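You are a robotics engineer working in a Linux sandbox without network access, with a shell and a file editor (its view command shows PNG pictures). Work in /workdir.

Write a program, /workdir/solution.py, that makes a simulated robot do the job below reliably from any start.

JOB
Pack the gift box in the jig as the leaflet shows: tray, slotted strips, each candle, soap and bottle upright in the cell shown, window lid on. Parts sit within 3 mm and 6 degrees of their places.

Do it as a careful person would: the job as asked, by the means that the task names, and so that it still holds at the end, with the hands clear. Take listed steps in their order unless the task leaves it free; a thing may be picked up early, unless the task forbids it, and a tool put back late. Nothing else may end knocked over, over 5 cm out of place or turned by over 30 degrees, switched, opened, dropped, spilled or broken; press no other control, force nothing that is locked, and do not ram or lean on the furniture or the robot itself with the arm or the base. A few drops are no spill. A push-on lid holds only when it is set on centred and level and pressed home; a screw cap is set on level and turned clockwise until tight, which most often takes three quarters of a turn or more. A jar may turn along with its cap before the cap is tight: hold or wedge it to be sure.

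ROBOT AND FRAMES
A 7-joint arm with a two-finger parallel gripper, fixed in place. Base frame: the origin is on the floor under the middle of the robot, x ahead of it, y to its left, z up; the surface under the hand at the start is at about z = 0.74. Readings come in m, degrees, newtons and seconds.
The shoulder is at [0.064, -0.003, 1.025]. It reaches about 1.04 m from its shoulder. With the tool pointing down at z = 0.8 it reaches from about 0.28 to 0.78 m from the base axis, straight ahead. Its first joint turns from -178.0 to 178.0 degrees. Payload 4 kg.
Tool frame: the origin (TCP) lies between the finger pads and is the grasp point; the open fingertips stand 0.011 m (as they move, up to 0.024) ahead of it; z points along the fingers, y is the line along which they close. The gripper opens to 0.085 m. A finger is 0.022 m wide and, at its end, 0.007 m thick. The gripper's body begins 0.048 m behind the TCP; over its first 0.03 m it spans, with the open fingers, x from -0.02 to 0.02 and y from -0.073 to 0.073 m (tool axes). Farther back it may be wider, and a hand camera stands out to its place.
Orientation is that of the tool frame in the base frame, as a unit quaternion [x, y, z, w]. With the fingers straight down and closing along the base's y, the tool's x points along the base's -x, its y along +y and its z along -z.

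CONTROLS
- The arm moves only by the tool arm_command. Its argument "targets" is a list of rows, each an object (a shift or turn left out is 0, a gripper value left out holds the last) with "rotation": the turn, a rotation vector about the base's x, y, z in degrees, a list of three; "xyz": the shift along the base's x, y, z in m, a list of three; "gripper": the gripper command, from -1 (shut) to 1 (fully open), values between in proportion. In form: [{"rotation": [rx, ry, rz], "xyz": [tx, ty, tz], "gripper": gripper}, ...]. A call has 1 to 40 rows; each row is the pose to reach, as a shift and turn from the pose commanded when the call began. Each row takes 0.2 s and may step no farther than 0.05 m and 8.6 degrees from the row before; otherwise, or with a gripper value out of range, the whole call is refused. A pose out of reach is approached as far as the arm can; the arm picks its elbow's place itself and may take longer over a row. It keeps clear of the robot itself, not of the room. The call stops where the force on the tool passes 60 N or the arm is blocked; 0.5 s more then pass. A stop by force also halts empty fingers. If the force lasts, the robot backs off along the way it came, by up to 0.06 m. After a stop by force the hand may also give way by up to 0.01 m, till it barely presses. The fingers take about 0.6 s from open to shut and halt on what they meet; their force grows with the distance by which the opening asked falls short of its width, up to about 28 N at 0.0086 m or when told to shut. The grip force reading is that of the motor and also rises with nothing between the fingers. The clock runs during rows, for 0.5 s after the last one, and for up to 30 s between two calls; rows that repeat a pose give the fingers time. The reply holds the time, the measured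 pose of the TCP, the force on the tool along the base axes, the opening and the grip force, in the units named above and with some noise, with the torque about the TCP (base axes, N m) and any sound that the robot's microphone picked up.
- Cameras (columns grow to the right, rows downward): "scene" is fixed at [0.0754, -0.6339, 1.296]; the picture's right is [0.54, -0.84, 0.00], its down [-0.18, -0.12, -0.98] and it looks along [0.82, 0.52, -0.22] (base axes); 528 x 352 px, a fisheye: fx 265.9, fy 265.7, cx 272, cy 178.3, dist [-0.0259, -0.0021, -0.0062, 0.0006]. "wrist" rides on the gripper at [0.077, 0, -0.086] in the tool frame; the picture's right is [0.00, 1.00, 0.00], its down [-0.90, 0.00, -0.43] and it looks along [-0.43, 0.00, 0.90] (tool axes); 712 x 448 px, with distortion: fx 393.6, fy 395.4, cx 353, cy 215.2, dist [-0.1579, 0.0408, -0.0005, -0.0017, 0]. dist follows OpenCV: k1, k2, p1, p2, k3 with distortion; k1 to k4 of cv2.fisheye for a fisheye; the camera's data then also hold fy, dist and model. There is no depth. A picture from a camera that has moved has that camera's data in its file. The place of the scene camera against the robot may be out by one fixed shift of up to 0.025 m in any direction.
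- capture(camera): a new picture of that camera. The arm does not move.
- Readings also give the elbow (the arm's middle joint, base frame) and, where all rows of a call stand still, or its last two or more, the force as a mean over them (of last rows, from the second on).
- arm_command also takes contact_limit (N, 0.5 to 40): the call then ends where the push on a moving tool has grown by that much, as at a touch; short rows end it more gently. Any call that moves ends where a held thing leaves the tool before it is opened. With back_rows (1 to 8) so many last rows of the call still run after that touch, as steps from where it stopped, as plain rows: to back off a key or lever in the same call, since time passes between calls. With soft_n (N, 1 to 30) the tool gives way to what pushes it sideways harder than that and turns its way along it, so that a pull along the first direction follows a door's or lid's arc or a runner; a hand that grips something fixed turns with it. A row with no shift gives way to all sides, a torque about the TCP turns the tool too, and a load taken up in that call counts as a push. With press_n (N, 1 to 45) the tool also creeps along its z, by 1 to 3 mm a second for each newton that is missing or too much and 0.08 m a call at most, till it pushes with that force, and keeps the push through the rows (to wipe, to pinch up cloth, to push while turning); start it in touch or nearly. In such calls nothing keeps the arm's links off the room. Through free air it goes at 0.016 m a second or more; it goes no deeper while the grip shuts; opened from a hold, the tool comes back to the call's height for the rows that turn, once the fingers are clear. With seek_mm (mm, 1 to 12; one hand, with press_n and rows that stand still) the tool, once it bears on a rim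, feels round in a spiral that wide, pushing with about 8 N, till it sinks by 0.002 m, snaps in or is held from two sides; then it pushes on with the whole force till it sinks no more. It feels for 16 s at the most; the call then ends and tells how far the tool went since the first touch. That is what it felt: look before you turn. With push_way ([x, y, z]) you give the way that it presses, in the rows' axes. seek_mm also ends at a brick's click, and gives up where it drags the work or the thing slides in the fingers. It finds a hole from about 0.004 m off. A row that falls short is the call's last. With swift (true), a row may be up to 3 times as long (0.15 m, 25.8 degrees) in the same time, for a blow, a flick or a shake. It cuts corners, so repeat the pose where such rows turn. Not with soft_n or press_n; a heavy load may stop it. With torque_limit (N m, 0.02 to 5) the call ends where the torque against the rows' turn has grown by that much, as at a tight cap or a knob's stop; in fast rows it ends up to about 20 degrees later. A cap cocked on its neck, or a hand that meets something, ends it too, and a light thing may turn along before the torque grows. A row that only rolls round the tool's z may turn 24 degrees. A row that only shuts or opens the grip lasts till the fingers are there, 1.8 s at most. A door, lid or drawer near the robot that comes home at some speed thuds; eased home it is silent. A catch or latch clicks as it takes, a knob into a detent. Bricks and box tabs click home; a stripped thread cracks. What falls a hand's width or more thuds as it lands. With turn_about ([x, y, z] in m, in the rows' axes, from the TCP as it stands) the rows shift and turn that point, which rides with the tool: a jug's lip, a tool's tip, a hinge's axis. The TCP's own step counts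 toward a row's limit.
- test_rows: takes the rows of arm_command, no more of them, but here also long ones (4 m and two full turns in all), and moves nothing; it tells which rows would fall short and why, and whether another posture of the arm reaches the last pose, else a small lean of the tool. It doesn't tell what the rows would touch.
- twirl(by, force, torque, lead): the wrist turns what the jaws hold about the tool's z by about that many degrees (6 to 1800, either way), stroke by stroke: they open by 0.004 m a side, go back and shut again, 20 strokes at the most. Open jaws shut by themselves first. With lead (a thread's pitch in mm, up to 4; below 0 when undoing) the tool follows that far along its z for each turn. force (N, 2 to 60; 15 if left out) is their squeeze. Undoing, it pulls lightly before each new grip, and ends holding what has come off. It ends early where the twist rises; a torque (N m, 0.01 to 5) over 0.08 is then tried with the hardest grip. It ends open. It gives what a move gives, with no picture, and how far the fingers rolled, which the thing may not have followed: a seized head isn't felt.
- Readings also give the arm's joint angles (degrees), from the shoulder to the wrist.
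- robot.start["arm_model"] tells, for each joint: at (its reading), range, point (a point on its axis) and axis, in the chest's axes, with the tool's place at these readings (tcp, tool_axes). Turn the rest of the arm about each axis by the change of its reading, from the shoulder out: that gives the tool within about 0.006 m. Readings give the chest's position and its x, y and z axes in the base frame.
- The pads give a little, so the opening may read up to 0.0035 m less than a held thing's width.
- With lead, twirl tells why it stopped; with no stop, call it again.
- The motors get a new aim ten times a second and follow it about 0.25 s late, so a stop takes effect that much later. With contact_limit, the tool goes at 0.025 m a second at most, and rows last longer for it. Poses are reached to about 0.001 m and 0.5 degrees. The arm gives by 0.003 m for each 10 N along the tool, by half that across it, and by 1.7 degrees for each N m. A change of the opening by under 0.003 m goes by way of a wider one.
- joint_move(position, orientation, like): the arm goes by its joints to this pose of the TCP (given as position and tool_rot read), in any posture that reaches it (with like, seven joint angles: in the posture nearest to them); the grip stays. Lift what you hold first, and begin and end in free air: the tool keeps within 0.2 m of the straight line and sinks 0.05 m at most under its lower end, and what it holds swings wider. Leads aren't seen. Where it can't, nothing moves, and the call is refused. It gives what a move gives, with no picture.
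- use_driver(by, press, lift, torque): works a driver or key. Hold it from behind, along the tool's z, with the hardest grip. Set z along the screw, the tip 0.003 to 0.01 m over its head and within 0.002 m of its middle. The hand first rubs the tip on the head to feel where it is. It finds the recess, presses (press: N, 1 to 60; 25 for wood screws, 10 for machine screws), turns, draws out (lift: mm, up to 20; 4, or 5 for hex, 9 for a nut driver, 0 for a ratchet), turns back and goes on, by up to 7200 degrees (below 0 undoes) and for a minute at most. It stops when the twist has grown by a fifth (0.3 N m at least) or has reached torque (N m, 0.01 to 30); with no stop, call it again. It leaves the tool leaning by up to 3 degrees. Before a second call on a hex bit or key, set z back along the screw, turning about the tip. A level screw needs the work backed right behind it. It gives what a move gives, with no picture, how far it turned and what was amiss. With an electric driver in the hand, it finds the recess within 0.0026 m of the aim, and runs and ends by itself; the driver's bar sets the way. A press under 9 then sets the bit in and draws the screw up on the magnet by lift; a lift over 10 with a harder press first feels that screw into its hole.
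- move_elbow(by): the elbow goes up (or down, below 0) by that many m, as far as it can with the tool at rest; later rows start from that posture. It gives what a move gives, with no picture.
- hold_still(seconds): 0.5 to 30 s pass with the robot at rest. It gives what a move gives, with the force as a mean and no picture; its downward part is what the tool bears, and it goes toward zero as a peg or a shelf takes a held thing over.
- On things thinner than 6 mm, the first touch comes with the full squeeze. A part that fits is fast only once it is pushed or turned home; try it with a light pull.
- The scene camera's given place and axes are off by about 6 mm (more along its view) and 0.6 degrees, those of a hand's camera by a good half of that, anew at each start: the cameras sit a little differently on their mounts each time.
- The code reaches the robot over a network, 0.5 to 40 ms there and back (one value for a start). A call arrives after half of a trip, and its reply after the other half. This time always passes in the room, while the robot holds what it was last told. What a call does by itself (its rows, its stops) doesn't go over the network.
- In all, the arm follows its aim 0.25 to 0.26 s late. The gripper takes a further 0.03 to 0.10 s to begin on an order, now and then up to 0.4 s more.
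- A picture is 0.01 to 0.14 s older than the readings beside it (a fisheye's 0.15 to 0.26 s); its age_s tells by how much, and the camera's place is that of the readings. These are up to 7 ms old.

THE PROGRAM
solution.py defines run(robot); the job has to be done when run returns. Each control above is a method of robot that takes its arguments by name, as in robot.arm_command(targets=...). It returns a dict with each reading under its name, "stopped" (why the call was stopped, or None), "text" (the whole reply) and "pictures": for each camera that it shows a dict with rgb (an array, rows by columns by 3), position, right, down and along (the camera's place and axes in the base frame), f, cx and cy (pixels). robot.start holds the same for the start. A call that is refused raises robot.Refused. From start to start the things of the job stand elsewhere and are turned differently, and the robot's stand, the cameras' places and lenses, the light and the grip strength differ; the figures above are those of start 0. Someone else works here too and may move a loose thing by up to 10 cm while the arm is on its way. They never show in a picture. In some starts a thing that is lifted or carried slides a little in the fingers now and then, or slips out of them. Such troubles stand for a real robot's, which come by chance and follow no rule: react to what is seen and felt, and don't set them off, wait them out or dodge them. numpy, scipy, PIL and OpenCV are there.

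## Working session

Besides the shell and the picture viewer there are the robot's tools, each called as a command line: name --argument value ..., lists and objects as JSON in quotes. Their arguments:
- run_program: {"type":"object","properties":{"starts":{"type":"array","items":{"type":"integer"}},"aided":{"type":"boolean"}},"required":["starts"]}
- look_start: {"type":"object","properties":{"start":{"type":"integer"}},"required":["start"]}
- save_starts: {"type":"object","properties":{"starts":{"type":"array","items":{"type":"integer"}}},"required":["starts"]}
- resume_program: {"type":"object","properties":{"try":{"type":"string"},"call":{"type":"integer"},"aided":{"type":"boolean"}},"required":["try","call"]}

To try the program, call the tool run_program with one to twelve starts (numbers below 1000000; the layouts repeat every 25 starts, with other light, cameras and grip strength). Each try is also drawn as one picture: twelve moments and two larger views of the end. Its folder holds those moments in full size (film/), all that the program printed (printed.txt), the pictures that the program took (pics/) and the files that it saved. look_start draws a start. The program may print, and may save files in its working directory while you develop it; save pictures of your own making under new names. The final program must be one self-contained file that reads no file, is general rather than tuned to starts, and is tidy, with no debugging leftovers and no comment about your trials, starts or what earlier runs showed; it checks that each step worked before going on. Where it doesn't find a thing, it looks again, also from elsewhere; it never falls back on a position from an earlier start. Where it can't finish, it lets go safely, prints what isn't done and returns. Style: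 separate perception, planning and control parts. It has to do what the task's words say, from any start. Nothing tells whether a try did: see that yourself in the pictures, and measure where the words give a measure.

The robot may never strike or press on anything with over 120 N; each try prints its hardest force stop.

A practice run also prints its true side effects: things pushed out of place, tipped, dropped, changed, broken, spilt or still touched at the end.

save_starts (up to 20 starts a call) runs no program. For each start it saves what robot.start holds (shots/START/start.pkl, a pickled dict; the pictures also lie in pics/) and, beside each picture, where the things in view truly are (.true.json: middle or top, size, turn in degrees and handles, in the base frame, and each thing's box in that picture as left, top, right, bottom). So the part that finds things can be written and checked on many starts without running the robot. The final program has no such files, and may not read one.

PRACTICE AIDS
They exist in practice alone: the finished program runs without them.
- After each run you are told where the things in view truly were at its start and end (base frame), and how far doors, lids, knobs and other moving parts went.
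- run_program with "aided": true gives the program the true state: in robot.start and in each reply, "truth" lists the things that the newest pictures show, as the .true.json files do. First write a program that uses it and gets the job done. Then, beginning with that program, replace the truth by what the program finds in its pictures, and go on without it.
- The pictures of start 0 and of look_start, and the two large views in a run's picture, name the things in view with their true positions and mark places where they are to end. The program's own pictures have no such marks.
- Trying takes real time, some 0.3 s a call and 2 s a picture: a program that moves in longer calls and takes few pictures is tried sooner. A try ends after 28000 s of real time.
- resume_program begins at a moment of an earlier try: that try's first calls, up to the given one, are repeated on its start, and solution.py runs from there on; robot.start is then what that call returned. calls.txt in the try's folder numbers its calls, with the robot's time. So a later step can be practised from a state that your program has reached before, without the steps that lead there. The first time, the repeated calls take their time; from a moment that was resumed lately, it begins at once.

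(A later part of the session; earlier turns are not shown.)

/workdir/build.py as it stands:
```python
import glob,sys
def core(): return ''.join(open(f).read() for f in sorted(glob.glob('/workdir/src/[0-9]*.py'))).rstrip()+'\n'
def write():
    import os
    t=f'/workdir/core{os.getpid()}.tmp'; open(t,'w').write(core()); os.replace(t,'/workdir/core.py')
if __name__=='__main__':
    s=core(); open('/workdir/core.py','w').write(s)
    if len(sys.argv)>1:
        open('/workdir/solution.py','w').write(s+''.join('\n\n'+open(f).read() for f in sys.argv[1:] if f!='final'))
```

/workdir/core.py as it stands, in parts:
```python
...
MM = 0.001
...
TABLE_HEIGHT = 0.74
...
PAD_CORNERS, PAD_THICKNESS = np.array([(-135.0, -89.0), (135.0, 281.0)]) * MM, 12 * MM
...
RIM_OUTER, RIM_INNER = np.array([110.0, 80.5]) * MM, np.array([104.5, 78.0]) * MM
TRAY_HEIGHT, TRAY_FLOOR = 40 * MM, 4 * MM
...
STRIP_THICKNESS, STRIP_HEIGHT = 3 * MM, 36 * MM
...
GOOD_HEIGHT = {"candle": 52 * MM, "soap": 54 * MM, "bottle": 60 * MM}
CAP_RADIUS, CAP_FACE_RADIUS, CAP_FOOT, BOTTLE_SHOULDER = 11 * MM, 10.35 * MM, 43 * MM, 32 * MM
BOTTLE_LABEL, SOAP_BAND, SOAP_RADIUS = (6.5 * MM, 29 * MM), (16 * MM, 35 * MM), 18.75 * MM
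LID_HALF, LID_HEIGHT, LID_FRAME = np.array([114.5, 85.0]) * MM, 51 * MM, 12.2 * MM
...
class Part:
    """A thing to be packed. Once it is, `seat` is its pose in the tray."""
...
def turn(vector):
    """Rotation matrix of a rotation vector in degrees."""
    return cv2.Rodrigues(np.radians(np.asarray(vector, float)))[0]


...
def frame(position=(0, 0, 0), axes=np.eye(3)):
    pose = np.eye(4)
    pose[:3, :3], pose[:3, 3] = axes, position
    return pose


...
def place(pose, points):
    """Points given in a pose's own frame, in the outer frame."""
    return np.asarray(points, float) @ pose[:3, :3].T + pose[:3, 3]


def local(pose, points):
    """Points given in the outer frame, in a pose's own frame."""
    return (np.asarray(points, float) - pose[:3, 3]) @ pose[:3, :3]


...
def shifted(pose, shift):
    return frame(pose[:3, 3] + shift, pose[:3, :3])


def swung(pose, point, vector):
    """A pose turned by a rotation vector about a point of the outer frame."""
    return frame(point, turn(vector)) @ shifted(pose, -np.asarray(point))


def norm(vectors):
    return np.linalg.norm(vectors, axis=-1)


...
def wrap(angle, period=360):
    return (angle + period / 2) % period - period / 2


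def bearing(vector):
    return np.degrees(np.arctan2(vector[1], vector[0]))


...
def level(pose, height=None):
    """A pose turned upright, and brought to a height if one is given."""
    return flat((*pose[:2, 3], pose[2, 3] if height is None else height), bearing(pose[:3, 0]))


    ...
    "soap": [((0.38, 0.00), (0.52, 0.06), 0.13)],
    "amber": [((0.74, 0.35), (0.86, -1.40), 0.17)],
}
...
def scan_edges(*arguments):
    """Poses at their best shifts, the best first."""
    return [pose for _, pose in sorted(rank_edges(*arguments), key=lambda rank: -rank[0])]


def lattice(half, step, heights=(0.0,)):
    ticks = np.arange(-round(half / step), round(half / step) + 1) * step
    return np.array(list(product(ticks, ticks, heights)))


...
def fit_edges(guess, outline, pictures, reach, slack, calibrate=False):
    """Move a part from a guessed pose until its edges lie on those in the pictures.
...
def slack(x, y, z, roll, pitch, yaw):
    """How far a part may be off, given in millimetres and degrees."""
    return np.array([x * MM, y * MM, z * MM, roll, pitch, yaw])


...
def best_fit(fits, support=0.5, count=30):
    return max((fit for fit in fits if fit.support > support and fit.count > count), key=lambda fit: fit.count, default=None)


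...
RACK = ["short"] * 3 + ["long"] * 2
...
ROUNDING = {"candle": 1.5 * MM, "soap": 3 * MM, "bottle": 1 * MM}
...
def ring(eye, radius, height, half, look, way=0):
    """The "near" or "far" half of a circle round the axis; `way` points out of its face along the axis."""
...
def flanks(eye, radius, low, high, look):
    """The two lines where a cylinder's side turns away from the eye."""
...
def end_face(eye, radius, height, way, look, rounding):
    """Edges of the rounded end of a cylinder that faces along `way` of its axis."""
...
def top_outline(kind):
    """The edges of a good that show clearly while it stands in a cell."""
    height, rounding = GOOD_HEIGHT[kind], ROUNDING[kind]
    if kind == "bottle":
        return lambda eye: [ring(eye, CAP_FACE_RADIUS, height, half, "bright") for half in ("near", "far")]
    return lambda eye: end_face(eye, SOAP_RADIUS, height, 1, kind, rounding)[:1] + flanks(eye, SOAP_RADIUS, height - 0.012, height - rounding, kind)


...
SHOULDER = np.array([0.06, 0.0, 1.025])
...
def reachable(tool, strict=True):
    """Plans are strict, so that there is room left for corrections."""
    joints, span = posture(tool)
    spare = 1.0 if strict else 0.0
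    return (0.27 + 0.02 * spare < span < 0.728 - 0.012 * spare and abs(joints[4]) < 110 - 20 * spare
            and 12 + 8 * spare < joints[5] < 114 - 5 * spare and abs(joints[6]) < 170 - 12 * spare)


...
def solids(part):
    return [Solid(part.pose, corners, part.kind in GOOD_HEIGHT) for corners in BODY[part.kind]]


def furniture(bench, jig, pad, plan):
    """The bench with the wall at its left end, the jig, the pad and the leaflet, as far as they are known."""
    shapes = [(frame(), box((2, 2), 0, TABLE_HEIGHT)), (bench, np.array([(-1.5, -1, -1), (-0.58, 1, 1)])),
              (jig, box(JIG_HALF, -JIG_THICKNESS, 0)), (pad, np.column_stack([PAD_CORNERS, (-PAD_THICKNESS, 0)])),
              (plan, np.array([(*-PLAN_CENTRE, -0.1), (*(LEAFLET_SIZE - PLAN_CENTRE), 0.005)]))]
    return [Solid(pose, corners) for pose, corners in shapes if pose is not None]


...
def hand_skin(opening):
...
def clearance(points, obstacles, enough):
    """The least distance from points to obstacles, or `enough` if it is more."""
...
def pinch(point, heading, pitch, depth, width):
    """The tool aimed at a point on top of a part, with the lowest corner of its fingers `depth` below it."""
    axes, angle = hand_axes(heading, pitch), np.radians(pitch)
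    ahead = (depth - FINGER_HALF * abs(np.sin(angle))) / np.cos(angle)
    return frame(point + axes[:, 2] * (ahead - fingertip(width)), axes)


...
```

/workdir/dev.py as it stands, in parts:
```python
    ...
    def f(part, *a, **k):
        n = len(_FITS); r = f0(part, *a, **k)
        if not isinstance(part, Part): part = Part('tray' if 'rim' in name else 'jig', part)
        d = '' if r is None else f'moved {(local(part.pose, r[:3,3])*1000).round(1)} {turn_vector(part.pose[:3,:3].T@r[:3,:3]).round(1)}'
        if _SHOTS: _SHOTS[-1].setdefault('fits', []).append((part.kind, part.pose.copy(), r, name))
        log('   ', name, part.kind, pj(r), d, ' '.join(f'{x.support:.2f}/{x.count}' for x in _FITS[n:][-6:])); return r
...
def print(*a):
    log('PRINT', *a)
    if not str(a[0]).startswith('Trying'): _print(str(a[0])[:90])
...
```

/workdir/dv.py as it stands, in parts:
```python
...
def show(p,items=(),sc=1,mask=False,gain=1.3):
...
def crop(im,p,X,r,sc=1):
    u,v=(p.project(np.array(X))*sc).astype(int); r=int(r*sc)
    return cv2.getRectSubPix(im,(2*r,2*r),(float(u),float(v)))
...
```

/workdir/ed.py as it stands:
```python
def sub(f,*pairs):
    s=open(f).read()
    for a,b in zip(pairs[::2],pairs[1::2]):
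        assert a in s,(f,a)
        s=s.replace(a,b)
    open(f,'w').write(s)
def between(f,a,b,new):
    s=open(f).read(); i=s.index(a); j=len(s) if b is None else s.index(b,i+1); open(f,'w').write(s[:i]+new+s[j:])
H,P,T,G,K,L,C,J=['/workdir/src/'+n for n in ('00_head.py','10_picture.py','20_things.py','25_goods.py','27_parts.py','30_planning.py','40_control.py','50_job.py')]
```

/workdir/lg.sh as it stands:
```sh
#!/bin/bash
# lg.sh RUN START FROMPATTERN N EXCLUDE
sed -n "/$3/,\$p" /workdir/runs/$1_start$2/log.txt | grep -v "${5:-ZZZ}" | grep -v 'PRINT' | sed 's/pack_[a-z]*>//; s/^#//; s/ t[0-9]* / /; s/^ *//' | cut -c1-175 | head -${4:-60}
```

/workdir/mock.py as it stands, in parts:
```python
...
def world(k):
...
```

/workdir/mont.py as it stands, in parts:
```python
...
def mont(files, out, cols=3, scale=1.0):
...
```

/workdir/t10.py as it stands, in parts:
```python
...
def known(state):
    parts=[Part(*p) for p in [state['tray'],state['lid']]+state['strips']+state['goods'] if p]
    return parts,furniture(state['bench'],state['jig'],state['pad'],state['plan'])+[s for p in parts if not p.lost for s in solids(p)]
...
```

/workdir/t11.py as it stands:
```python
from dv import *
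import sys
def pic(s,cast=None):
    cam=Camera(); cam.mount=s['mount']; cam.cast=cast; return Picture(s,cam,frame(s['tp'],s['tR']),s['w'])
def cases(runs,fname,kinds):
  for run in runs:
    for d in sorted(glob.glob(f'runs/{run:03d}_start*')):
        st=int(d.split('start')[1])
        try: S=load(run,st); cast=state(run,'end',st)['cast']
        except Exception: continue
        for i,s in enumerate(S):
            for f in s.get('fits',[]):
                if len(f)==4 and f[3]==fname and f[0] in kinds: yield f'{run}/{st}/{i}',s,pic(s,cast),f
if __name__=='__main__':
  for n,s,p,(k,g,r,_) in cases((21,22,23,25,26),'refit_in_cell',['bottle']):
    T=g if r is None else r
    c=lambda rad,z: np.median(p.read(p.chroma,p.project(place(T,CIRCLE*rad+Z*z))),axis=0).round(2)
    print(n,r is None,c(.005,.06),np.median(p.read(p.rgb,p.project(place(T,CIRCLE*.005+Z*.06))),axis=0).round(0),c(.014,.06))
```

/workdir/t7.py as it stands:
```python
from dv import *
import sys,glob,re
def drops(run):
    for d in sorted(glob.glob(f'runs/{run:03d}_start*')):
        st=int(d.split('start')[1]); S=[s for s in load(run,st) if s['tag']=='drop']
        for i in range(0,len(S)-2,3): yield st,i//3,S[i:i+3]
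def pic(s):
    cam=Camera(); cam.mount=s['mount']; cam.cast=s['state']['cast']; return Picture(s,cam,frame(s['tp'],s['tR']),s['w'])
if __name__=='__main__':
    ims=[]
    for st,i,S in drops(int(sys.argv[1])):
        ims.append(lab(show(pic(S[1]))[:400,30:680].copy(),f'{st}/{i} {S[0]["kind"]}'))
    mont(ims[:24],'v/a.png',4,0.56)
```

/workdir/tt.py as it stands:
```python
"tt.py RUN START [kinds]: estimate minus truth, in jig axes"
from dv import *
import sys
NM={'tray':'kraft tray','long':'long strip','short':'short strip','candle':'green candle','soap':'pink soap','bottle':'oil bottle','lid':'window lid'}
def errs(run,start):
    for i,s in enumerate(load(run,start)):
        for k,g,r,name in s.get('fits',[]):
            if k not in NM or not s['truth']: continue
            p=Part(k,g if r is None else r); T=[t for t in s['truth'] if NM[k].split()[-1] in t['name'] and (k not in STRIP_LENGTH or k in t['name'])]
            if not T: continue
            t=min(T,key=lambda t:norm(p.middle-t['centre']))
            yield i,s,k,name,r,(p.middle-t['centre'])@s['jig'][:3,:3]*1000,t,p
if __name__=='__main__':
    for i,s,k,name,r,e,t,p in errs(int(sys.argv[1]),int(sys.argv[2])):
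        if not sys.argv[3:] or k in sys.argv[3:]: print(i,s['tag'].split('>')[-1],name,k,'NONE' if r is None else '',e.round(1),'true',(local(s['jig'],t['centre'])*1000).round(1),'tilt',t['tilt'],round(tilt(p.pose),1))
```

```bash
cd /workdir && python3 - <<'E'
from ed import *
sub(P,'''    "amber":''','''    "cap": [((0.08, -0.07), (0.18, 0.05), 0.14)],
    "amber":''')
E
cat > t12.py <<'E'
from t11 import *
from tt import NM
def variants(kind):
    height,rounding=GOOD_HEIGHT[kind],ROUNDING[kind]
    yield lambda eye: [ring(eye, CAP_FACE_RADIUS, height, half, "bright") for half in ("near", "far")]
    yield lambda eye: end_face(eye, CAP_RADIUS, height, 1, "cap", rounding)[:1] + flanks(eye, CAP_RADIUS, CAP_FOOT, height - rounding, "cap")
    yield lambda eye: end_face(eye, CAP_RADIUS, height, 1, "cap", rounding)[:1] + flanks(eye, CAP_RADIUS, CAP_FOOT, height - rounding, "cap")+[ring(eye, CAP_RADIUS, CAP_FOOT, "near", "cap", -1)]
E=[]
for n,s,p,(k,g,r,_) in cases((21,22,23,25,26),'refit_in_cell',['bottle']):
    T=[t for t in s['truth'] if t['name']==NM[k] and norm(Part(k,g).middle-t['centre'])<.01]
    row=[]
    for o in variants(k):
        guess, = scan_edges([g], lattice(7.5 * MM, 1.5 * MM), o, [p]); f=fit_edges(guess,o,[p],2*MM,slack(3,3,.3,.1,.1,.01))
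        e=(Part(k,f.pose).middle-T[0]['centre'])[:2]*1000 if T else np.full(2,np.nan)
        row+=[f.support,f.count,norm(e)]
    E.append(row)
    if min(row[0],row[3],row[6])<.65: print(n,np.round(row,2))
E=np.array(E); print(len(E),np.nanmedian(E,0),np.nanmean(E,0))
E
python3 t12.py
```

```text
22/26/35 [ 1.   36.    0.44  0.77 23.    0.5   0.5  23.    0.44]
22/26/36 [ 1.   36.    1.37  0.7  21.    1.71  0.41 19.    1.43]
22/26/43 [ 1.   36.    0.95  0.57 17.    0.5   0.37 17.    0.5 ]
22/26/44 [ 1.   36.    0.62  0.67 20.    0.58  0.43 20.    0.59]
22/26/54 [ 1.   36.    0.7   0.73 22.    1.3   0.48 22.    1.31]
22/26/59 [ 1.   36.    1.08  0.63 19.    1.26  0.41 19.    1.27]
22/26/60 [ 1.   36.    0.97  0.7  21.    0.95  0.46 21.    0.95]
22/26/66 [ 1.   36.     nan  0.6  18.     nan  0.43 20.     nan]
22/26/67 [ 1.   36.     nan  0.67 20.     nan  0.43 20.     nan]
22/26/72 [ 1.   36.     nan  0.63 19.     nan  0.46 21.     nan]
22/26/73 [ 1.   36.     nan  0.67 20.     nan  0.41 19.     nan]
22/26/78 [ 1.   36.     nan  0.67 20.     nan  0.43 20.     nan]
22/26/79 [ 1.   36.     nan  0.67 20.     nan  0.39 18.     nan]
22/26/84 [ 1.   36.     nan  0.7  21.     nan  0.46 21.     nan]
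22/26/89 [ 1.   36.     nan  0.6  18.     nan  0.41 19.     nan]
22/26/94 [ 1.   36.     nan  0.63 19.     nan  0.41 19.     nan]
22/26/99 [ 1.   36.     nan  0.63 19.     nan  0.48 22.     nan]
22/26/104 [ 1.   36.     nan  0.6  18.     nan  0.39 18.     nan]
25/30/41 [ 0.97 35.    0.95  0.63 19.    0.96  0.39 18.    0.96]
25/30/67 [ 0.42 15.     nan  0.1   3.     nan  0.07  3.     nan]
26/1/34 [ 1.   36.    1.    0.6  18.    0.74  0.41 19.    0.76]
26/1/35 [ 1.   36.    0.53  0.57 17.    0.18  0.39 18.    0.23]
26/1/41 [ 1.   36.    1.03  0.77 23.    1.28  0.41 19.    1.1 ]
26/1/42 [ 1.   36.    1.11  0.7  21.    0.76  0.43 20.    1.14]
26/1/52 [ 0.28 10.     nan  0.63 19.     nan  0.41 19.     nan]
26/1/60 [ 1.   36.     nan  0.63 19.     nan  0.41 19.     nan]
26/1/66 [ 1.   36.    0.84  0.63 19.    1.02  0.41 19.    1.01]
26/1/86 [ 0.92 23.    2.43  0.53  9.    1.65  0.25  7.    7.1 ]
26/1/86 [ 0.75 24.    0.9   0.62 15.    0.26  0.38 15.    0.26]
26/1/87 [ 0.92 33.    1.27  0.67 16.    1.77  0.61 22.    1.8 ]
26/2/37 [ 0.31 11.    2.18  0.6  18.    0.79  0.37 17.    5.34]
26/2/48 [ 1.   36.    0.55  0.67 20.    0.21  0.61 28.    0.31]
26/2/49 [ 1.   36.    0.36  0.73 22.    0.61  0.52 24.    0.6 ]
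26/2/56 [ 1.   36.    1.06  0.6  18.    0.37  0.37 17.    0.72]
26/2/57 [ 1.   36.    0.46  0.6  18.    0.14  0.41 19.    0.14]
26/2/58 [ 1.   36.    0.89  0.63 19.    0.55  0.41 19.    0.55]
26/2/68 [ 1.   36.    0.99  0.6  18.    0.89  0.39 18.    0.89]
26/2/74 [ 1.   36.     nan  0.6  18.     nan  0.39 18.     nan]
26/2/82 [ 0.94 34.    0.3   0.67 20.    1.08  0.43 20.    1.08]
26/2/82 [ 1.   36.    1.55  0.78 25.    1.47  0.46 21.    2.39]
26/2/82 [0.33 4.   3.44 0.62 5.   3.83 0.24 4.   1.96]
26/2/82 [ 0.86 31.     nan  0.67 20.     nan  0.43 20.     nan]
26/2/83 [ 1.   36.     nan  0.62 15.     nan  0.74 25.     nan]
26/2/84 [ 1.   36.     nan  0.67 20.     nan  0.43 20.     nan]
46 [ 1.     36.      0.9694  0.6333 19.      0.8937  0.413  19.      0.9585] [ 0.924  32.5217  1.0769  0.6437 18.4348  0.9734  0.4389 19.1522  1.5123]
```

```bash
cd /workdir && python3 - <<'E'
from ed import *
between(G,'def top_outline(kind):','def colour_cover','''def top_outlines(kind):
    """Sets of a good's edges that show while it stands in a cell; a cap's top is bright unless it is in shadow."""
    radius, look = (CAP_RADIUS, "cap") if kind == "bottle" else (SOAP_RADIUS, kind)
    height, rounding = GOOD_HEIGHT[kind], ROUNDING[kind]

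    def coloured(eye):
        sides = [] if kind == "bottle" else flanks(eye, radius, height - 0.012, height - rounding, look)
        return end_face(eye, radius, height, 1, look, rounding)[:1] + sides

    def bright(eye):
        return [ring(eye, CAP_FACE_RADIUS, height, half, "bright") for half in ("near", "far")]

    return [bright, coloured] if kind == "bottle" else [coloured]


''')
between(K,'''    outline = top_outline(part.kind)''','def refit_held','''    fits = []
    for outline in top_outlines(part.kind):
        guess, = scan_edges([part.pose], lattice(7.5 * MM, 1.5 * MM), outline, pictures)
        fits.append(fit_edges(guess, outline, pictures, 2 * MM, slack(3, 3, 0.3, 0.1, 0.1, 0.01)))
    fit = best_fit(fits, support=0.6, count=12)
    return None if fit is None else fit.pose


''')
E
python3 t10.py 24
```

```text
27 0 long [ 1.  -0.2 -0.1] tilt 5 5 1.4
27 1 long [ 1.3 -2.5 -5.6] tilt 15 12 1.3
27 2 short [ 3.5 -1.3  0.4] tilt 10 0 1.4
27 3 short [ 1.2 -0.7  0.1] tilt 99 95 1.2
27 4 short [ 1.  -0.  -1.5] tilt 100 104 1.3
28 0 long [-0.8  1.3  1.4] tilt 0 0 1.5
28 1 long [ 1.3  0.2 -3.5] tilt 86 90 1.3
28 2 short [281.5  44.5  13.7] tilt 45 111 1.2
28 3 short [ 0.   0.4 -1. ] tilt 77 78 1.4
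28 4 short [-0.  -1.3  1.8] tilt 113 111 1.3
30 0 long [-0.4 -0.9 -1.4] tilt 92 90 1.3
30 1 long [-1.8  0.2 -0.5] tilt 163 17 1.4
30 2 short [-1.3 -1.  -0.4] tilt 61 61 1.3
30 3 short [-3.5 -0.4 -4.3] tilt 3 0 1.3
30 4 short [-0.7 -0.8 -1.1] tilt 95 90 1.3
32 0 short [-0.3 -1.  -0.9] tilt 85 90 1.4
32 1 short [-0.9 -0.7 -0.2] tilt 1 0 1.3
32 2 short [-0.4 -0.9  1.6] tilt 86 90 1.3
33 0 long [0.  0.1 2.2] tilt 2 0 1.5
33 1 long [352.7 -31.3  50.1] tilt 46 0 1.3
33 2 short [-0.4  0.4  1. ] tilt 96 90 1.7
33 3 short [-1.1  0.9 -0.3] tilt 0 0 1.7
33 4 short [-0.6  0.4 -0.6] tilt 75 77 1.5
```

View /workdir/v/a.png

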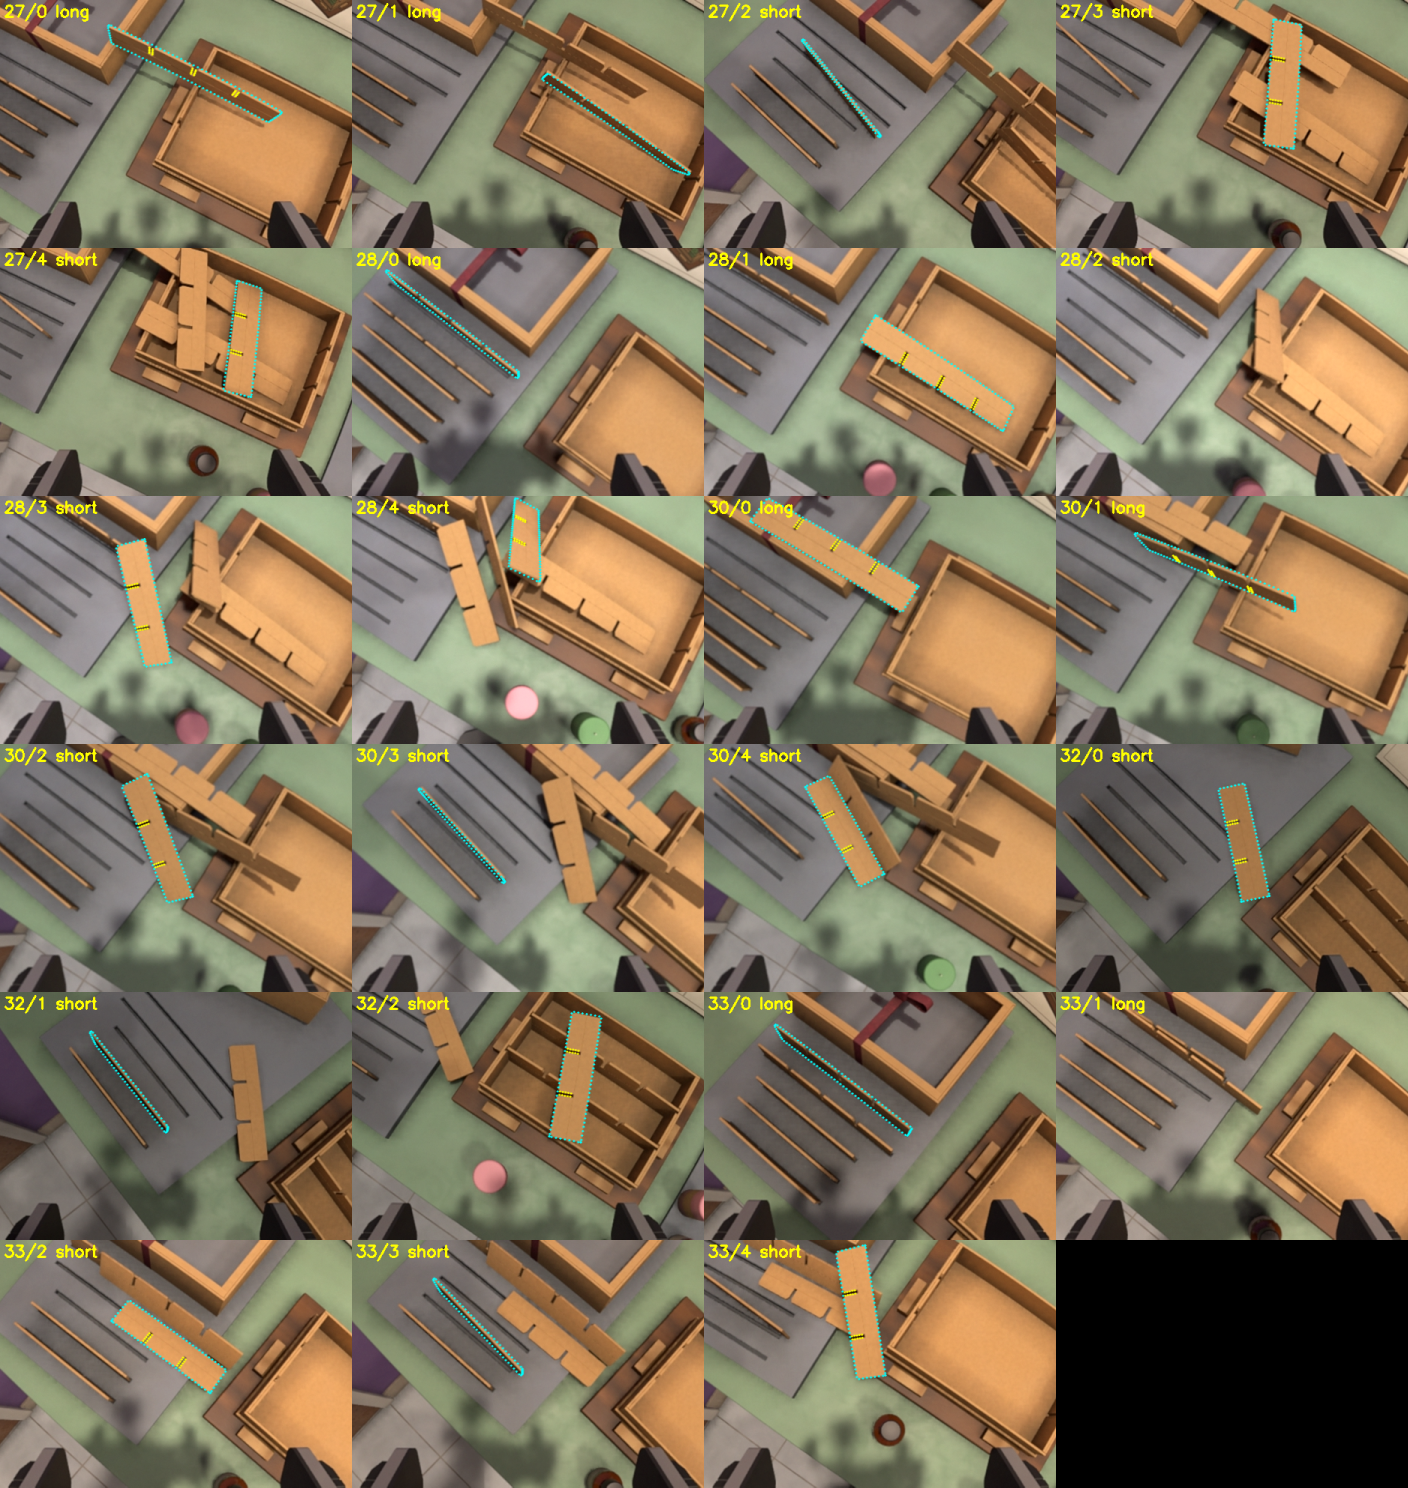

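```bash
cd /workdir && cat mock2.py; ls v/*.pkl | head -40; ls
```

```text
"kinematic mock of the whole job"
from mock import *
import traceback
class R:
    class Refused(Exception): pass
    def __init__(s):
        s.T=from_polar((45,.45,1.06,0,0,0)); s.w=.085; s.t=0; s.job=None; s.start=s.rep(); s.n=0
    def rep(s):
        c=s.T@frame(LENS)
        return {'position':s.T[:3,3],'tool_rot':Rotation.from_matrix(s.T[:3,:3]).as_quat(),'gripper_width':s.w,'wrist_force':[0,0,0],'moment':[0,0,0],'joint angles':[0]*7,'stopped':None,
          'pictures':{'wrist':dict(position=c[:3,3],right=c[:3,0],down=c[:3,1],along=c[:3,2])}}
    def arm_command(s,targets,**k):
        T0=s.T; s.n+=1
        for r in targets:
            T=frame(T0[:3,3]+r['xyz'],turn(r['rotation'])@T0[:3,:3]); d,a=apart(T,s.T); assert d<=.05 and a<=8.6,(d,a)
            assert reachable(T,False),('unreach',posture(T)); s.T=T; s.t+=.2
            if 'gripper' in r: s.w=(r['gripper']+1)/2*.085 or s.width
        s.t+=.5; return s.rep()
    def joint_move(s,position,orientation,like): s.T=frame(position,Rotation.from_quat(orientation).as_matrix()); return s.rep()
    def capture(s,camera): return s.rep()
def play(k,tweak=None):
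    W=world(k); r=R(); job=Packer(r); c=core
    c.Picture=lambda *a:None; c.find_jig=lambda p:W['jig']; c.calibrate_on_jig=lambda j,p:Fit(j,1,99); c.find_plan=lambda *a:W['plan']; c.read_plan=lambda *a:W['layout']
    c.find_rack=lambda *a:W['rack']; c.find_lid=lambda *a:Fit(W['lid'],1,99); c.find_tray=lambda *a:Fit(W['tray'],1,99); c.find_goods=lambda *a:[Part(*g) for g in W['goods']]
    c.refit=lambda p,_:p.pose; c.refit_jig=lambda p,_:p; c.refit_rim=lambda p,*_:p; c.refit_held=lambda p,_:p.pose; c.refit_in_cell=lambda p,_:p.pose
    c.find_part=lambda p,*a:(level(p.pose,0.752) if p.kind=='lid' else level(p.pose,0.746) if p.pose[2,3]==W['jig'][2,3] else p.pose)
    take=job.take
    def t(part,grip): r.width=grip.width; take(part,grip)
    job.take=t
    lo=job.lower_onto
    def l(goal,*a): lo(goal,*a); job.hand.go(job.carrying(goal))
    job.lower_onto=l
    rel=job.release
    def rl():
        low=place(job.hand.pose@job.in_hand,part_skin(job.held.kind))[:,2].min()
        if low<0.75: job.hand.go(raised(job.hand.aim,0.752-low))
        rel()
    job.release=rl
    if tweak: tweak(job,W,r)
    for name,step in job.steps():
        try: job.persist(step)
        except Exception as e: print(k,name,[f.name for f in traceback.extract_tb(e.__traceback__)][2:],e); return
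    print(k,'ok',r.n,round(r.t))
if __name__=='__main__':
    for k in map(int,sys.argv[1:]) if sys.argv[1:] else range(25): play(k)
v/cal0.pkl
v/cal1.pkl
v/cal10.pkl
v/cal11.pkl
v/cal12.pkl
v/cal13.pkl
v/cal14.pkl
v/cal15.pkl
v/cal16.pkl
v/cal17.pkl
v/cal18.pkl
v/cal19.pkl
v/cal2.pkl
v/cal20.pkl
v/cal21.pkl
v/cal22.pkl
v/cal23.pkl
v/cal24.pkl
v/cal3.pkl
v/cal4.pkl
v/cal5.pkl
v/cal6.pkl
v/cal7.pkl
v/cal8.pkl
v/cal9.pkl
v/found.pkl
v/goods.pkl
v/p5.pkl
base0.py
build.py
core.py
data.py
dev.py
dv.py
e.py
ed.py
exp
fault.py
fitjig.py
geo.py
kin.py
ld.py
lg.sh
mock.py
mock2.py
mont.py
pics
res.py
runs
settle_stats.py
shots
solution.py
src
src_v1
start0
t.py
t1.py
t10.py
t11.py
t12.py
t2.py
t3.py
t4.py
t5.py
t6.py
t7.py
t8.py
t9.py
tg.py
tr.py
tr.sh
tt.py
v
x5.npy
```

```bash
cd /workdir && sed -n 1,40p mock.py; cat > t13.py <<'E'
from mock import *
hs=hand_skin(0.018)
for k in range(25):
    W=world(k); jig=W['jig']; pad=level(W['rack'][2],TABLE_HEIGHT+PAD_THICKNESS)
    parts=[Part('tray',jig),Part('lid',W['lid'])]+[Part(kd,p) for kd,p in zip(RACK[:4],W['rack'])]+[Part(*g) for g in W['goods']]
    obs=furniture(jig,jig,pad,W['plan'])+[s for p in parts for s in solids(p)]
    out=[]
    for name,base,half,h in (('T',jig,RIM_OUTER,TRAY_HEIGHT),('L',W['lid'],LID_HALF,LID_HEIGHT)):
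        for yaw in (0,90,180,270):
            ax=turn(Z*yaw); o=half[(yaw//90)%2]
            # strip: z outward, y up
            pose=base@frame(ax@X*(o+0.013-STRIP_HEIGHT)+Z*(h+0.0015),ax@np.column_stack([Y,Z,X]))
            best=None
            for mis in (0,10,20,25,30,35,40):
                for x,head,pitch in product((0,-.03,.03),(0,180),(0,-15,15,-30,30)):
                    tool=pose@pinch(Z*STRIP_HEIGHT+X*x,head,pitch,.011,.003)
                    tool=swung(tool,place(pose,Z*(STRIP_HEIGHT-.005)),pose[:3,0]*-mis)
                    if tool[2,2]>0.01: raise 1
                    if reachable(tool) and reachable(shifted(tool,-.03*tool[:3,2])) and clearance(place(tool,hs),obs,.003)>.0003: best=mis;break
                if best is not None: break
            d=(base[:3,:3]@ax@X)@jig[:3,:3]
            out.append((name,round(bearing(d)/90)%4,best))
    print(k,round(norm(jig[:2,3]-SHOULDER[:2]),2),round(bearing(jig[:3,3]-SHOULDER)),round(wrap(bearing(jig[:3,1])-bearing(jig[:3,3]-SHOULDER))),local(jig,W['lid'][:3,3])[:2].round(2),' '.join(f"{n}{'RFLN'[d]}{b}" for n,d,b in sorted(out,key=lambda o:o[:2]) if b is not None))
E
python3 t13.py
```

```text
"kinematic mock: checks planning and code paths, with perception replaced by the surveyed poses"
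import build,sys,pickle,types,time
build.write()
import core
from core import *
import dv
def world(k):
    import os
    f=f'v/world{k}.pkl'
    if not os.path.exists(f):
        P,jig=dv.scene(k); alias={'left':'lid','mid':'goods','right':'goods','side':'goods'}; tag=lambda *t:[p for p in P if alias.get(p.tag,p.tag) in t]
        W=dict(jig=jig,plan=find_plan(tag('leaf'),jig),rack=find_rack(tag('strips','lid'),jig),lid=find_lid(tag('lid','strips'),place(jig,(-.33,.15,0)),.25).pose,
               tray=find_tray(tag('goods'),place(jig,(.3,.1,0)),.3).pose,goods=[(g.kind,g.pose) for g in find_goods(tag('goods'),place(jig,(.18,-.02,0)),.45)])
        W['layout']=read_plan(tag('leaf'),W['plan']); pickle.dump(W,open(f,'wb'))
    return pickle.load(open(f,'rb'))
if __name__=='__main__':
    for k in range(25):
        W=world(k); L=local(W['jig'],W['lid'][:3,3]); o=W['lid'][:3,3]-SHOULDER
        print(k,len(W['goods']),W['layout'] is not None,W['rack'] is not None,'lid r',norm(o[:2]).round(3),'rel yaw',round(wrap(bearing(W['lid'][:3,0])-bearing(o),180)),'in jig',L.round(3),round(wrap(bearing(W['lid'][:3,0])-bearing(W['jig'][:3,0]),180)),'tilt',tilt(W['lid']).round(1),'robot',local(W['jig'],SHOULDER)[:2].round(2))Traceback (most recent call last):
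  File "/workdir/t13.py", line 18, in <module>
    if tool[2,2]>0.01: raise 1
                       ^^^^^^^
TypeError: exceptions must derive from BaseException
```

```bash
cd /workdir && sed -i '/raise 1/d' t13.py && python3 t13.py
```

```text
0 0.53 15 -15 [-0.4   0.14] LR40 LN25 TR20 TL20 TN35
1 0.55 20 -20 [-0.35  0.13] LR20 LN10 TR20 TL20 TN20
2 0.65 17 -17 [-0.33  0.08] LR35 LN30 TR20 TL30 TN20
3 0.5 60 -15 [-0.31  0.08] LR20 LN30 TR20 TL20 TN20
4 0.55 59 -14 [-0.37  0.12] TR20 TL20
5 0.6 57 -12 [-0.3   0.08] LR35 LN30 TR20 TL25 TN30
6 0.5 60 -15 [-0.36  0.14] LR10 LN20 TR20 TL20 TN20
7 0.57 25 -25 [-0.38  0.13] LR40 LN10 TR20 TL30
8 0.56 64 -19 [-0.33  0.08] LR25 LN30 TR20 TL20 TN30
9 0.55 59 -14 [-0.4   0.13] LR25 LN25 TR20 TL20 TN20
10 0.54 54 -9 [-0.38  0.16] LR10 LN10 TR20 TL20 TN40
11 0.57 25 -25 [-0.27  0.08] LR20 LN30 TR20 TL30
12 0.66 61 -16 [-0.31  0.07] LR35 LN30 TR20 TL35 TN25
13 0.6 58 -13 [-0.39  0.13] LN40 TR20 TL20 TN30
14 0.6 18 -18 [-0.33  0.12] LR20 LN25 TR20 TL20 TN25
15 0.62 23 -23 [-0.37  0.16] LR20 TL35 TN20
16 0.49 54 -9 [-0.31  0.08] LR20 LN30 TR25 TL20 TN20
17 0.57 64 -19 [-0.38  0.11] LR10 LN20 TR20 TL20 TN20
18 0.54 15 -15 [-0.39  0.14] LR10 LN20 TR30 TL20 TN35
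19 0.6 58 -13 [-0.37  0.11] LR10 LN20 TR20 TL20 TN30
20 0.54 15 -15 [-0.34  0.08] LR20 LN30 TR30 TL20 TN40
21 0.49 54 -9 [-0.42  0.14] LR20 LN30 TR20 TL20
22 0.59 29 -29 [-0.41  0.08] LR20 LN20 TR30 TN30
23 0.52 27 -27 [-0.38  0.17] LR30 LN25 TR20 TL25 TN20
24 0.6 58 -13 [-0.4  0.1] LR20 LN20 TR20 TL20
```

```bash
cd /workdir && cat > t14.py <<'E'
from t10 import *
from tt import NM
def gcases(run=25):
    for st,i,S in drops(run):
        kind=S[0]['kind']; parts,obs=known(S[0]['state'])
        if i==0: prev=[]
        T={tuple(x['centre']):x for s in S for x in s['truth'] if x['name']==NM[kind]}.values()
        T=[x for x in T if all(norm(p.middle-x['centre'])>.008 for p in parts if p.kind==kind and not p.lost) and all(norm(np.subtract(q,x['centre']))>.006 for q in prev)]
        x=min(T,key=lambda x:norm(S[0]['mid']-x['centre'])) if T else None
        if x: prev.append(x['centre'])
        yield st,i,S,kind,x
if __name__=='__main__':
    ims=[]
    for st,i,S,kind,x in gcases():
        if x is None: print(st,i,kind,'no truth'); continue
        jig=S[0]['state']['jig']; print(st,i,kind,(local(jig,x['centre'])*1000).round(0),x['tilt'],round(norm(S[0]['mid']-x['centre'])*1000))
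        p=pic(S[1]); ims.append(lab(crop(show(p,sc=2),p,x['centre'],55,2),f'{st}/{i} {kind[0]} {x["tilt"]}'))
    mont(ims,'v/a.png',7,0.9)
E
python3 t14.py
```

```text
27 0 soap no truth
27 1 candle [ 350. -169.   18.] 0 69
27 2 bottle no truth
27 3 soap [84.  3. 31.] 0 69
27 4 bottle [  10. -151.   16.] 0 33
27 5 candle [-28. -56.  45.] 47 95
28 0 soap [ 242. -117.   19.] 0 61
28 1 candle [-20.  57.  46.] 49 123
28 2 bottle [72.  6. 39.] 32 54
28 3 soap [245. -20.  19.] 0 50
28 4 bottle [86.  5. 34.] 0 57
28 5 soap no truth
28 6 candle [176.  -3.  16.] 161 65
28 7 bottle [356. -12.  22.] 0 69
28 8 candle [135.  -2.  48.] 60 105
28 9 bottle [156. -72.   9.] 81 61
28 10 soap [  38. -199.   13.] 0 81
28 11 candle [ 359. -127. -735.] 90 767
30 0 long [-221.  -44.    1.] 90 32
30 1 soap [ 194. -132.   19.] 0 45
30 2 soap [363. -48.  19.] 0 24
30 3 bottle [152.  11.  15.] 65 41
30 4 soap no truth
30 5 bottle [ 268. -178.   22.] 0 74
30 6 candle [  19. -145.    5.] 90 44
30 7 soap [151. 175.  13.] 0 98
30 8 candle [109. -32.  66.] 0 124
```

View /workdir/v/a.png

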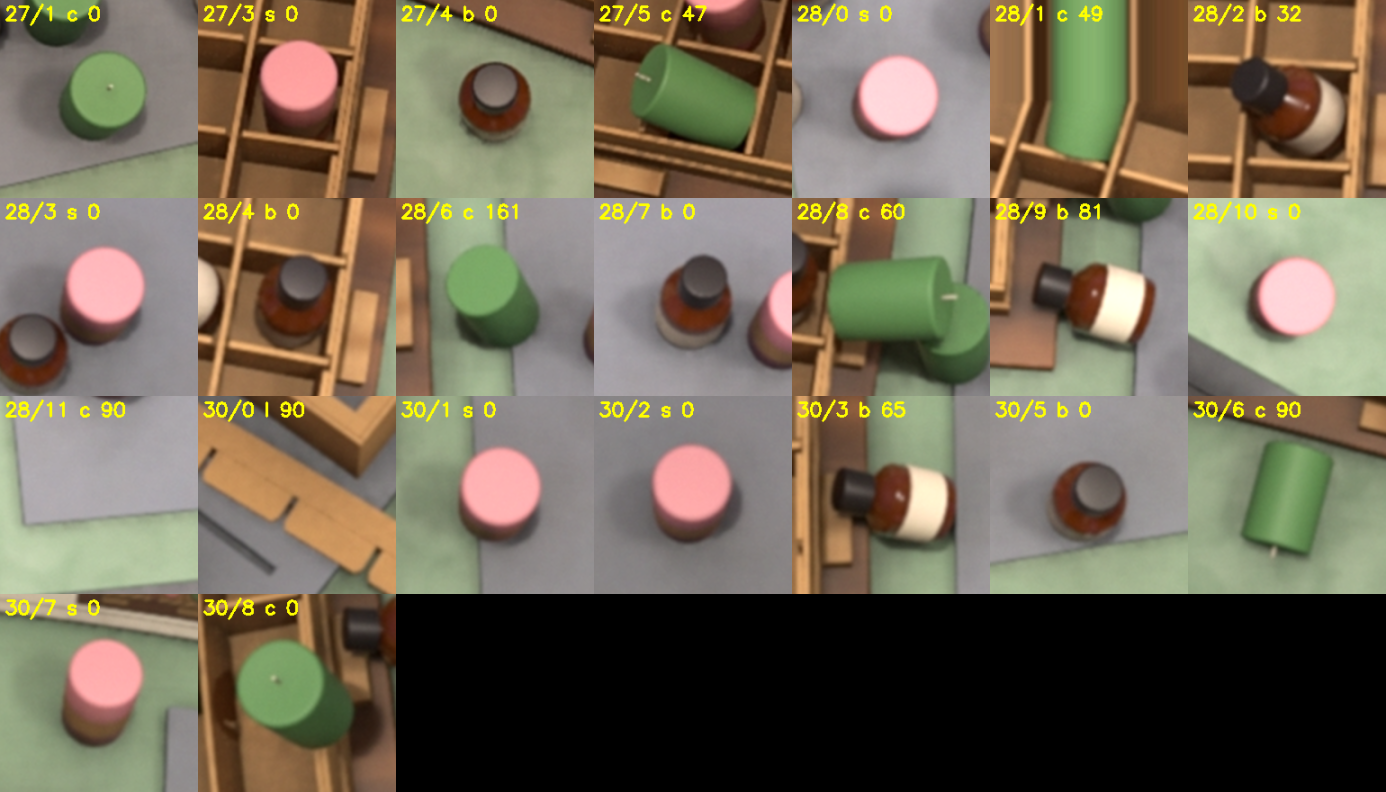

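```bash
cd /workdir && ./lg.sh 026 3 "CHECKPOINT s05" 32; echo; ./lg.sh 026 2 "CHECKPOINT s05" 24
```

```text
CHECKPOINT s05 40 real 90
41 fetch>travel n7 e[-0.1 0.4 0.4] 0.2 p[-275.9 -44.5 108.1] F[-0.2 0.4 -0.6] M[-0. 0. 0.02] w13.7 
42 PIC 14 fetch>spot
refit long [-315.4 -43.6 -10. ] yaw -2.25 lean [-0.31 -0.07] moved [-0.5 -1. -0.1] [-0.4 -0.1 -0.1] 0.69/72
43 fetch>take n3 e[-0. 0.2 0.3] 0.2 p[-276.5 -45.1 61.1] F[0.1 -0.5 -0. ] M[-0. -0.01 0.02] w13.7 
44 fetch>take>feel n6 e[0.7 0.5 0.6] 0.2 p[-275.8 -45.4 32.8] F[-0.8 0.4 0.5] M[-0.03 -0.01 -0.02] w13.7 
45 fetch>take>grip n1 e[-0.1 -0.1 -0.3] 0.0 p[-275.8 -45.3 33.1] F[-0.3 0. 1. ] M[-0.01 -0.01 -0. ] w2.6 
46 carry>travel n14 e[-0.3 -0.5 -1. ] 0.2 p[39.3 27.6 122.3] F[-1.2 0.1 -1.9] M[0.03 -0.01 -0.01] w2.6 
47 PIC 15 carry
refit_held long [-0.6 29.1 79.3] yaw -0.77 lean [0.53 0.26] moved [-0. -0.2 -0. ] [0.1 0. -0.8] 0.19/10 0.68/34 0.44/14
refit_rim tray [1. 0.7 -0.5] yaw -0.06 lean [0.4 -0.02] moved [1.1 -0.3 0.1] [-0. -0.1 -0.1] 0.95/110 0.95/110
48 slot_in n2 e[-0.7 -1.9 -1.1] 0.3 p[44.3 29.4 94.4] F[0.1 -0.3 -0. ] M[0.04 -0.05 0.01] w2.6 
49 slot_in>settle n1 e[0.3 0.9 -0.1] 0.4 p[45.2 27. 93.5] F[-0.9 0.1 -0.2] M[-0.02 -0. -0.01] w2.6 
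50 slot_in>feel n3 e[-0. 0.9 -7. ] 0.2 p[44.2 26.7 86.2] F[-0.3 0.1 -0.4] M[-0.04 -0. -0.01] w2.6 STOP row 3: touch 
51 slot_in n1 e[0.4 -0.9 -0.4] 0.4 p[44.6 28.4 93.6] F[0.5 0.6 -0.3] M[0.01 0.02 0.01] w2.6 
52 slot_in>settle n1 e[-0.4 0.8 -0.2] 0.7 p[43.9 26.8 93.5] F[-0.6 -0.1 -0.3] M[0.03 -0.01 -0. ] w2.6 
53 slot_in>settle n1 e[0.1 0.5 0.6] 0.4 p[44.1 26.9 92.6] F[-0.2 0.2 0.1] M[0.02 -0.01 0.01] w2.6 
54 slot_in>feel n2 e[-0.1 0.2 0.4] 0.3 p[42.5 27.4 78.9] F[0.5 0.4 -0.2] M[0.04 0.01 0.01] w2.6 
55 slot_in>press n10 e[0.6 0.3 -0.7] 0.1 p[43.3 27.3 79.9] F[-2.3 0.2 0. ] M[-0.07 -0.05 0.07] w2.6 
56 slot_in>press n7 e[0.1 -0.7 -2.5] 0.8 p[39.7 28. 75.6] F[-1. 2.6 -5.2] M[-0.09 -0.45 -0.03] w2.6 
TROUBLE the strip's second end missed its place | slot_in
57 back_off>feel n5 e[-0.3 -3.5 2.8] 2.7 p[39.3 31.5 112.8] F[0.1 0.2 -0.7] M[-0. 0. 0.03] w2.6 
58 square_strip>carry>travel n24 e[-0.1 0.8 -0.1] 0.3 p[-317.8 -28.6 134.2] F[-0.1 0.8 -0.1] M[-0.02 0.02 -0.01] w2.6 
59 square_strip>carry>travel n5 e[0.1 0.2 0.9] 0.2 p[-354.8 -50.1 114.8] F[0.5 0.3 0.1] M[0.01 0.01 -0.02] w2.6 
60 PIC 16 square_strip>carry
refit_held long [-315.6 -50.7 72.1] yaw 178.06 lean [-0.12 0.13] moved [-0. -0.3 -0. ] [0.1 0. 0.1] 0.70/35 0.74/37 0.66/33
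61 square_strip n3 e[-0.1 0. 1. ] 0.3 p[-354.7 -50.5 74.7] F[0. 0.1 -0.8] M[0.02 -0.01 -0.02] w2.6 
62 square_strip>feel n9 e[0.7 0.6 -6.3] 1.1 p[-355.4 -49.9 41. ] F[-2. -1.6 -8.4] M[0.06 0.35 -0.08] w3.2 
63 square_strip>feel>relax n1 e[0. 0.3 0. ] 0.1 p[-355.4 -49.6 41. ] F[0.7 -0.4 -2.7] M[-0.02 -0.21 0.01] w2.9 
64 square_strip>grip n1 e[-0.3 0. 0.2] 0.4 p[-355.1 -49.6 40.8] F[-0.6 -0.1 -0.8] M[-0.03 0.01 0.02] w7.2 
65 square_strip>settle n1 e[-0.3 -0.2 0.4] 0.4 p[-353.9 -49.9 40.8] F[0.7 -0. 0.2] M[0. 0. -0.01] w7.2 
66 square_strip>settle n1 e[0.8 -0. -0.5] 0.3 p[-354.7 -49.7 41.7] F[0.3 1.1 0.2] M[0.03 0.03 0.01] w7.2 

CHECKPOINT s05 44 real 91
45 fetch>travel n8 e[-1. -0.9 2. ] 0.2 p[-294.5 -43. 111.3] F[0.1 -0.1 0.1] M[-0.03 -0.01 -0. ] w13.4 
46 PIC 16 fetch>spot
refit long [-334.5 -41.8 -10.6] yaw -2.98 lean [-0.24 -0.3 ] moved [0.5 0.3 -0. ] [-0. -0. -0.2] 0.91/98
47 fetch>take n3 e[1.3 -1. 0.9] 0.1 p[-291.5 -42.8 64.8] F[-0.4 0. 0.9] M[-0.02 -0.02 0.01] w13.4 
48 fetch>take>feel n6 e[0.6 -1. 1. ] 0.1 p[-292.2 -42.7 36.9] F[0.1 0.2 -0.4] M[0. -0.01 -0.02] w13.4 
49 fetch>take>grip n1 e[-0.1 0.1 -0.2] 0.0 p[-292.3 -42.8 37.1] F[-0.5 0.1 0.2] M[-0.02 -0.05 0.02] w2.9 
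50 carry>travel n14 e[-0.2 -0.7 0.4] 0.3 p[42.9 26.2 126.7] F[0.5 -0.1 -0.3] M[0. -0.03 -0.02] w2.9 
51 PIC 17 carry
refit_held long [-0.3 25.4 78.9] yaw -0.07 lean [-0.32 -0.27] moved [-0.7 0.2 -0. ] [-0.1 0. 0.1] 0.81/52 0.80/51 0.73/48
refit_rim tray [-0.5 -0.9 0.9] yaw -0.18 lean [-0.19 0.01] moved [-1.1 0.3 -0. ] [0. -0. -0.2] 0.55/75 0.54/73
52 slot_in n2 e[-0.4 -1. -0.6] 0.4 p[47.4 26.4 99.2] F[0.9 0.7 -0.4] M[0.02 -0. -0.02] w2.9 
53 slot_in>settle n1 e[-0.4 -0.8 -0.7] 0.4 p[47.4 26.4 99.4] F[-0.1 -1. 0.6] M[-0.02 -0.01 -0.02] w2.9 
54 slot_in>settle n1 e[-0.4 1.7 0.8] 0.2 p[46.8 23.9 98. ] F[0.9 -0. -0.4] M[-0.03 0.01 0.02] w2.9 
55 slot_in>settle n1 e[-0.2 0.3 0.4] 0.2 p[47. 24.8 98.1] F[0.3 0.4 -0.6] M[-0.02 0. -0.02] w2.9 
56 slot_in>feel n2 e[1.3 0.4 1.5] 0.6 p[46.7 24.9 82.7] F[0.6 -0.3 -0.1] M[0.02 0.01 -0.03] w2.9 
57 slot_in>press n10 e[4.9 0.8 -1. ] 0.5 p[50.9 24.5 83.7] F[-2.2 0.8 0.8] M[0.01 -0.07 0.01] w2.9 
58 slot_in>press n7 e[1. -0.2 -0.2] 0.3 p[47.6 24.7 77.2] F[-2.9 -0.2 0.3] M[0.02 -0.14 0.01] w2.9 
59 slot_in n1 e[0.4 -0. 0.4] 0.1 p[46.3 24.7 76.7] F[-0.9 -0.9 0.6] M[0.02 -0.11 -0.02] w2.9 
60 slot_in>push_home>feel n6 e[-1.3 -0.4 -2.8] 0.8 p[45.5 25.1 51.1] F[-4.4 2. -5. ] M[-0.06 0.04 0.05] w3.2 
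61 slot_in>push_home>feel>relax n1 e[-0.1 0.2 0. ] 0.3 p[45.4 24.9 51.1] F[-3.4 -0.8 -0.4] M[0.06 -0.22 -0.01] w2.9 
62 release>grip n1 e[0.9 0.3 -0.4] 0.5 p[46.4 24.6 51.3] F[0.1 -0. 0.2] M[-0.02 0.05 -0. ] w13.8 
63 release n4 e[-0.8 -1.5 -0.7] 0.5 p[44.9 26.4 127. ] F[-0.2 0.6 0.1] M[0.03 -0.03 0. ] w13.8 
CHECKPOINT s06 63 real 128
```

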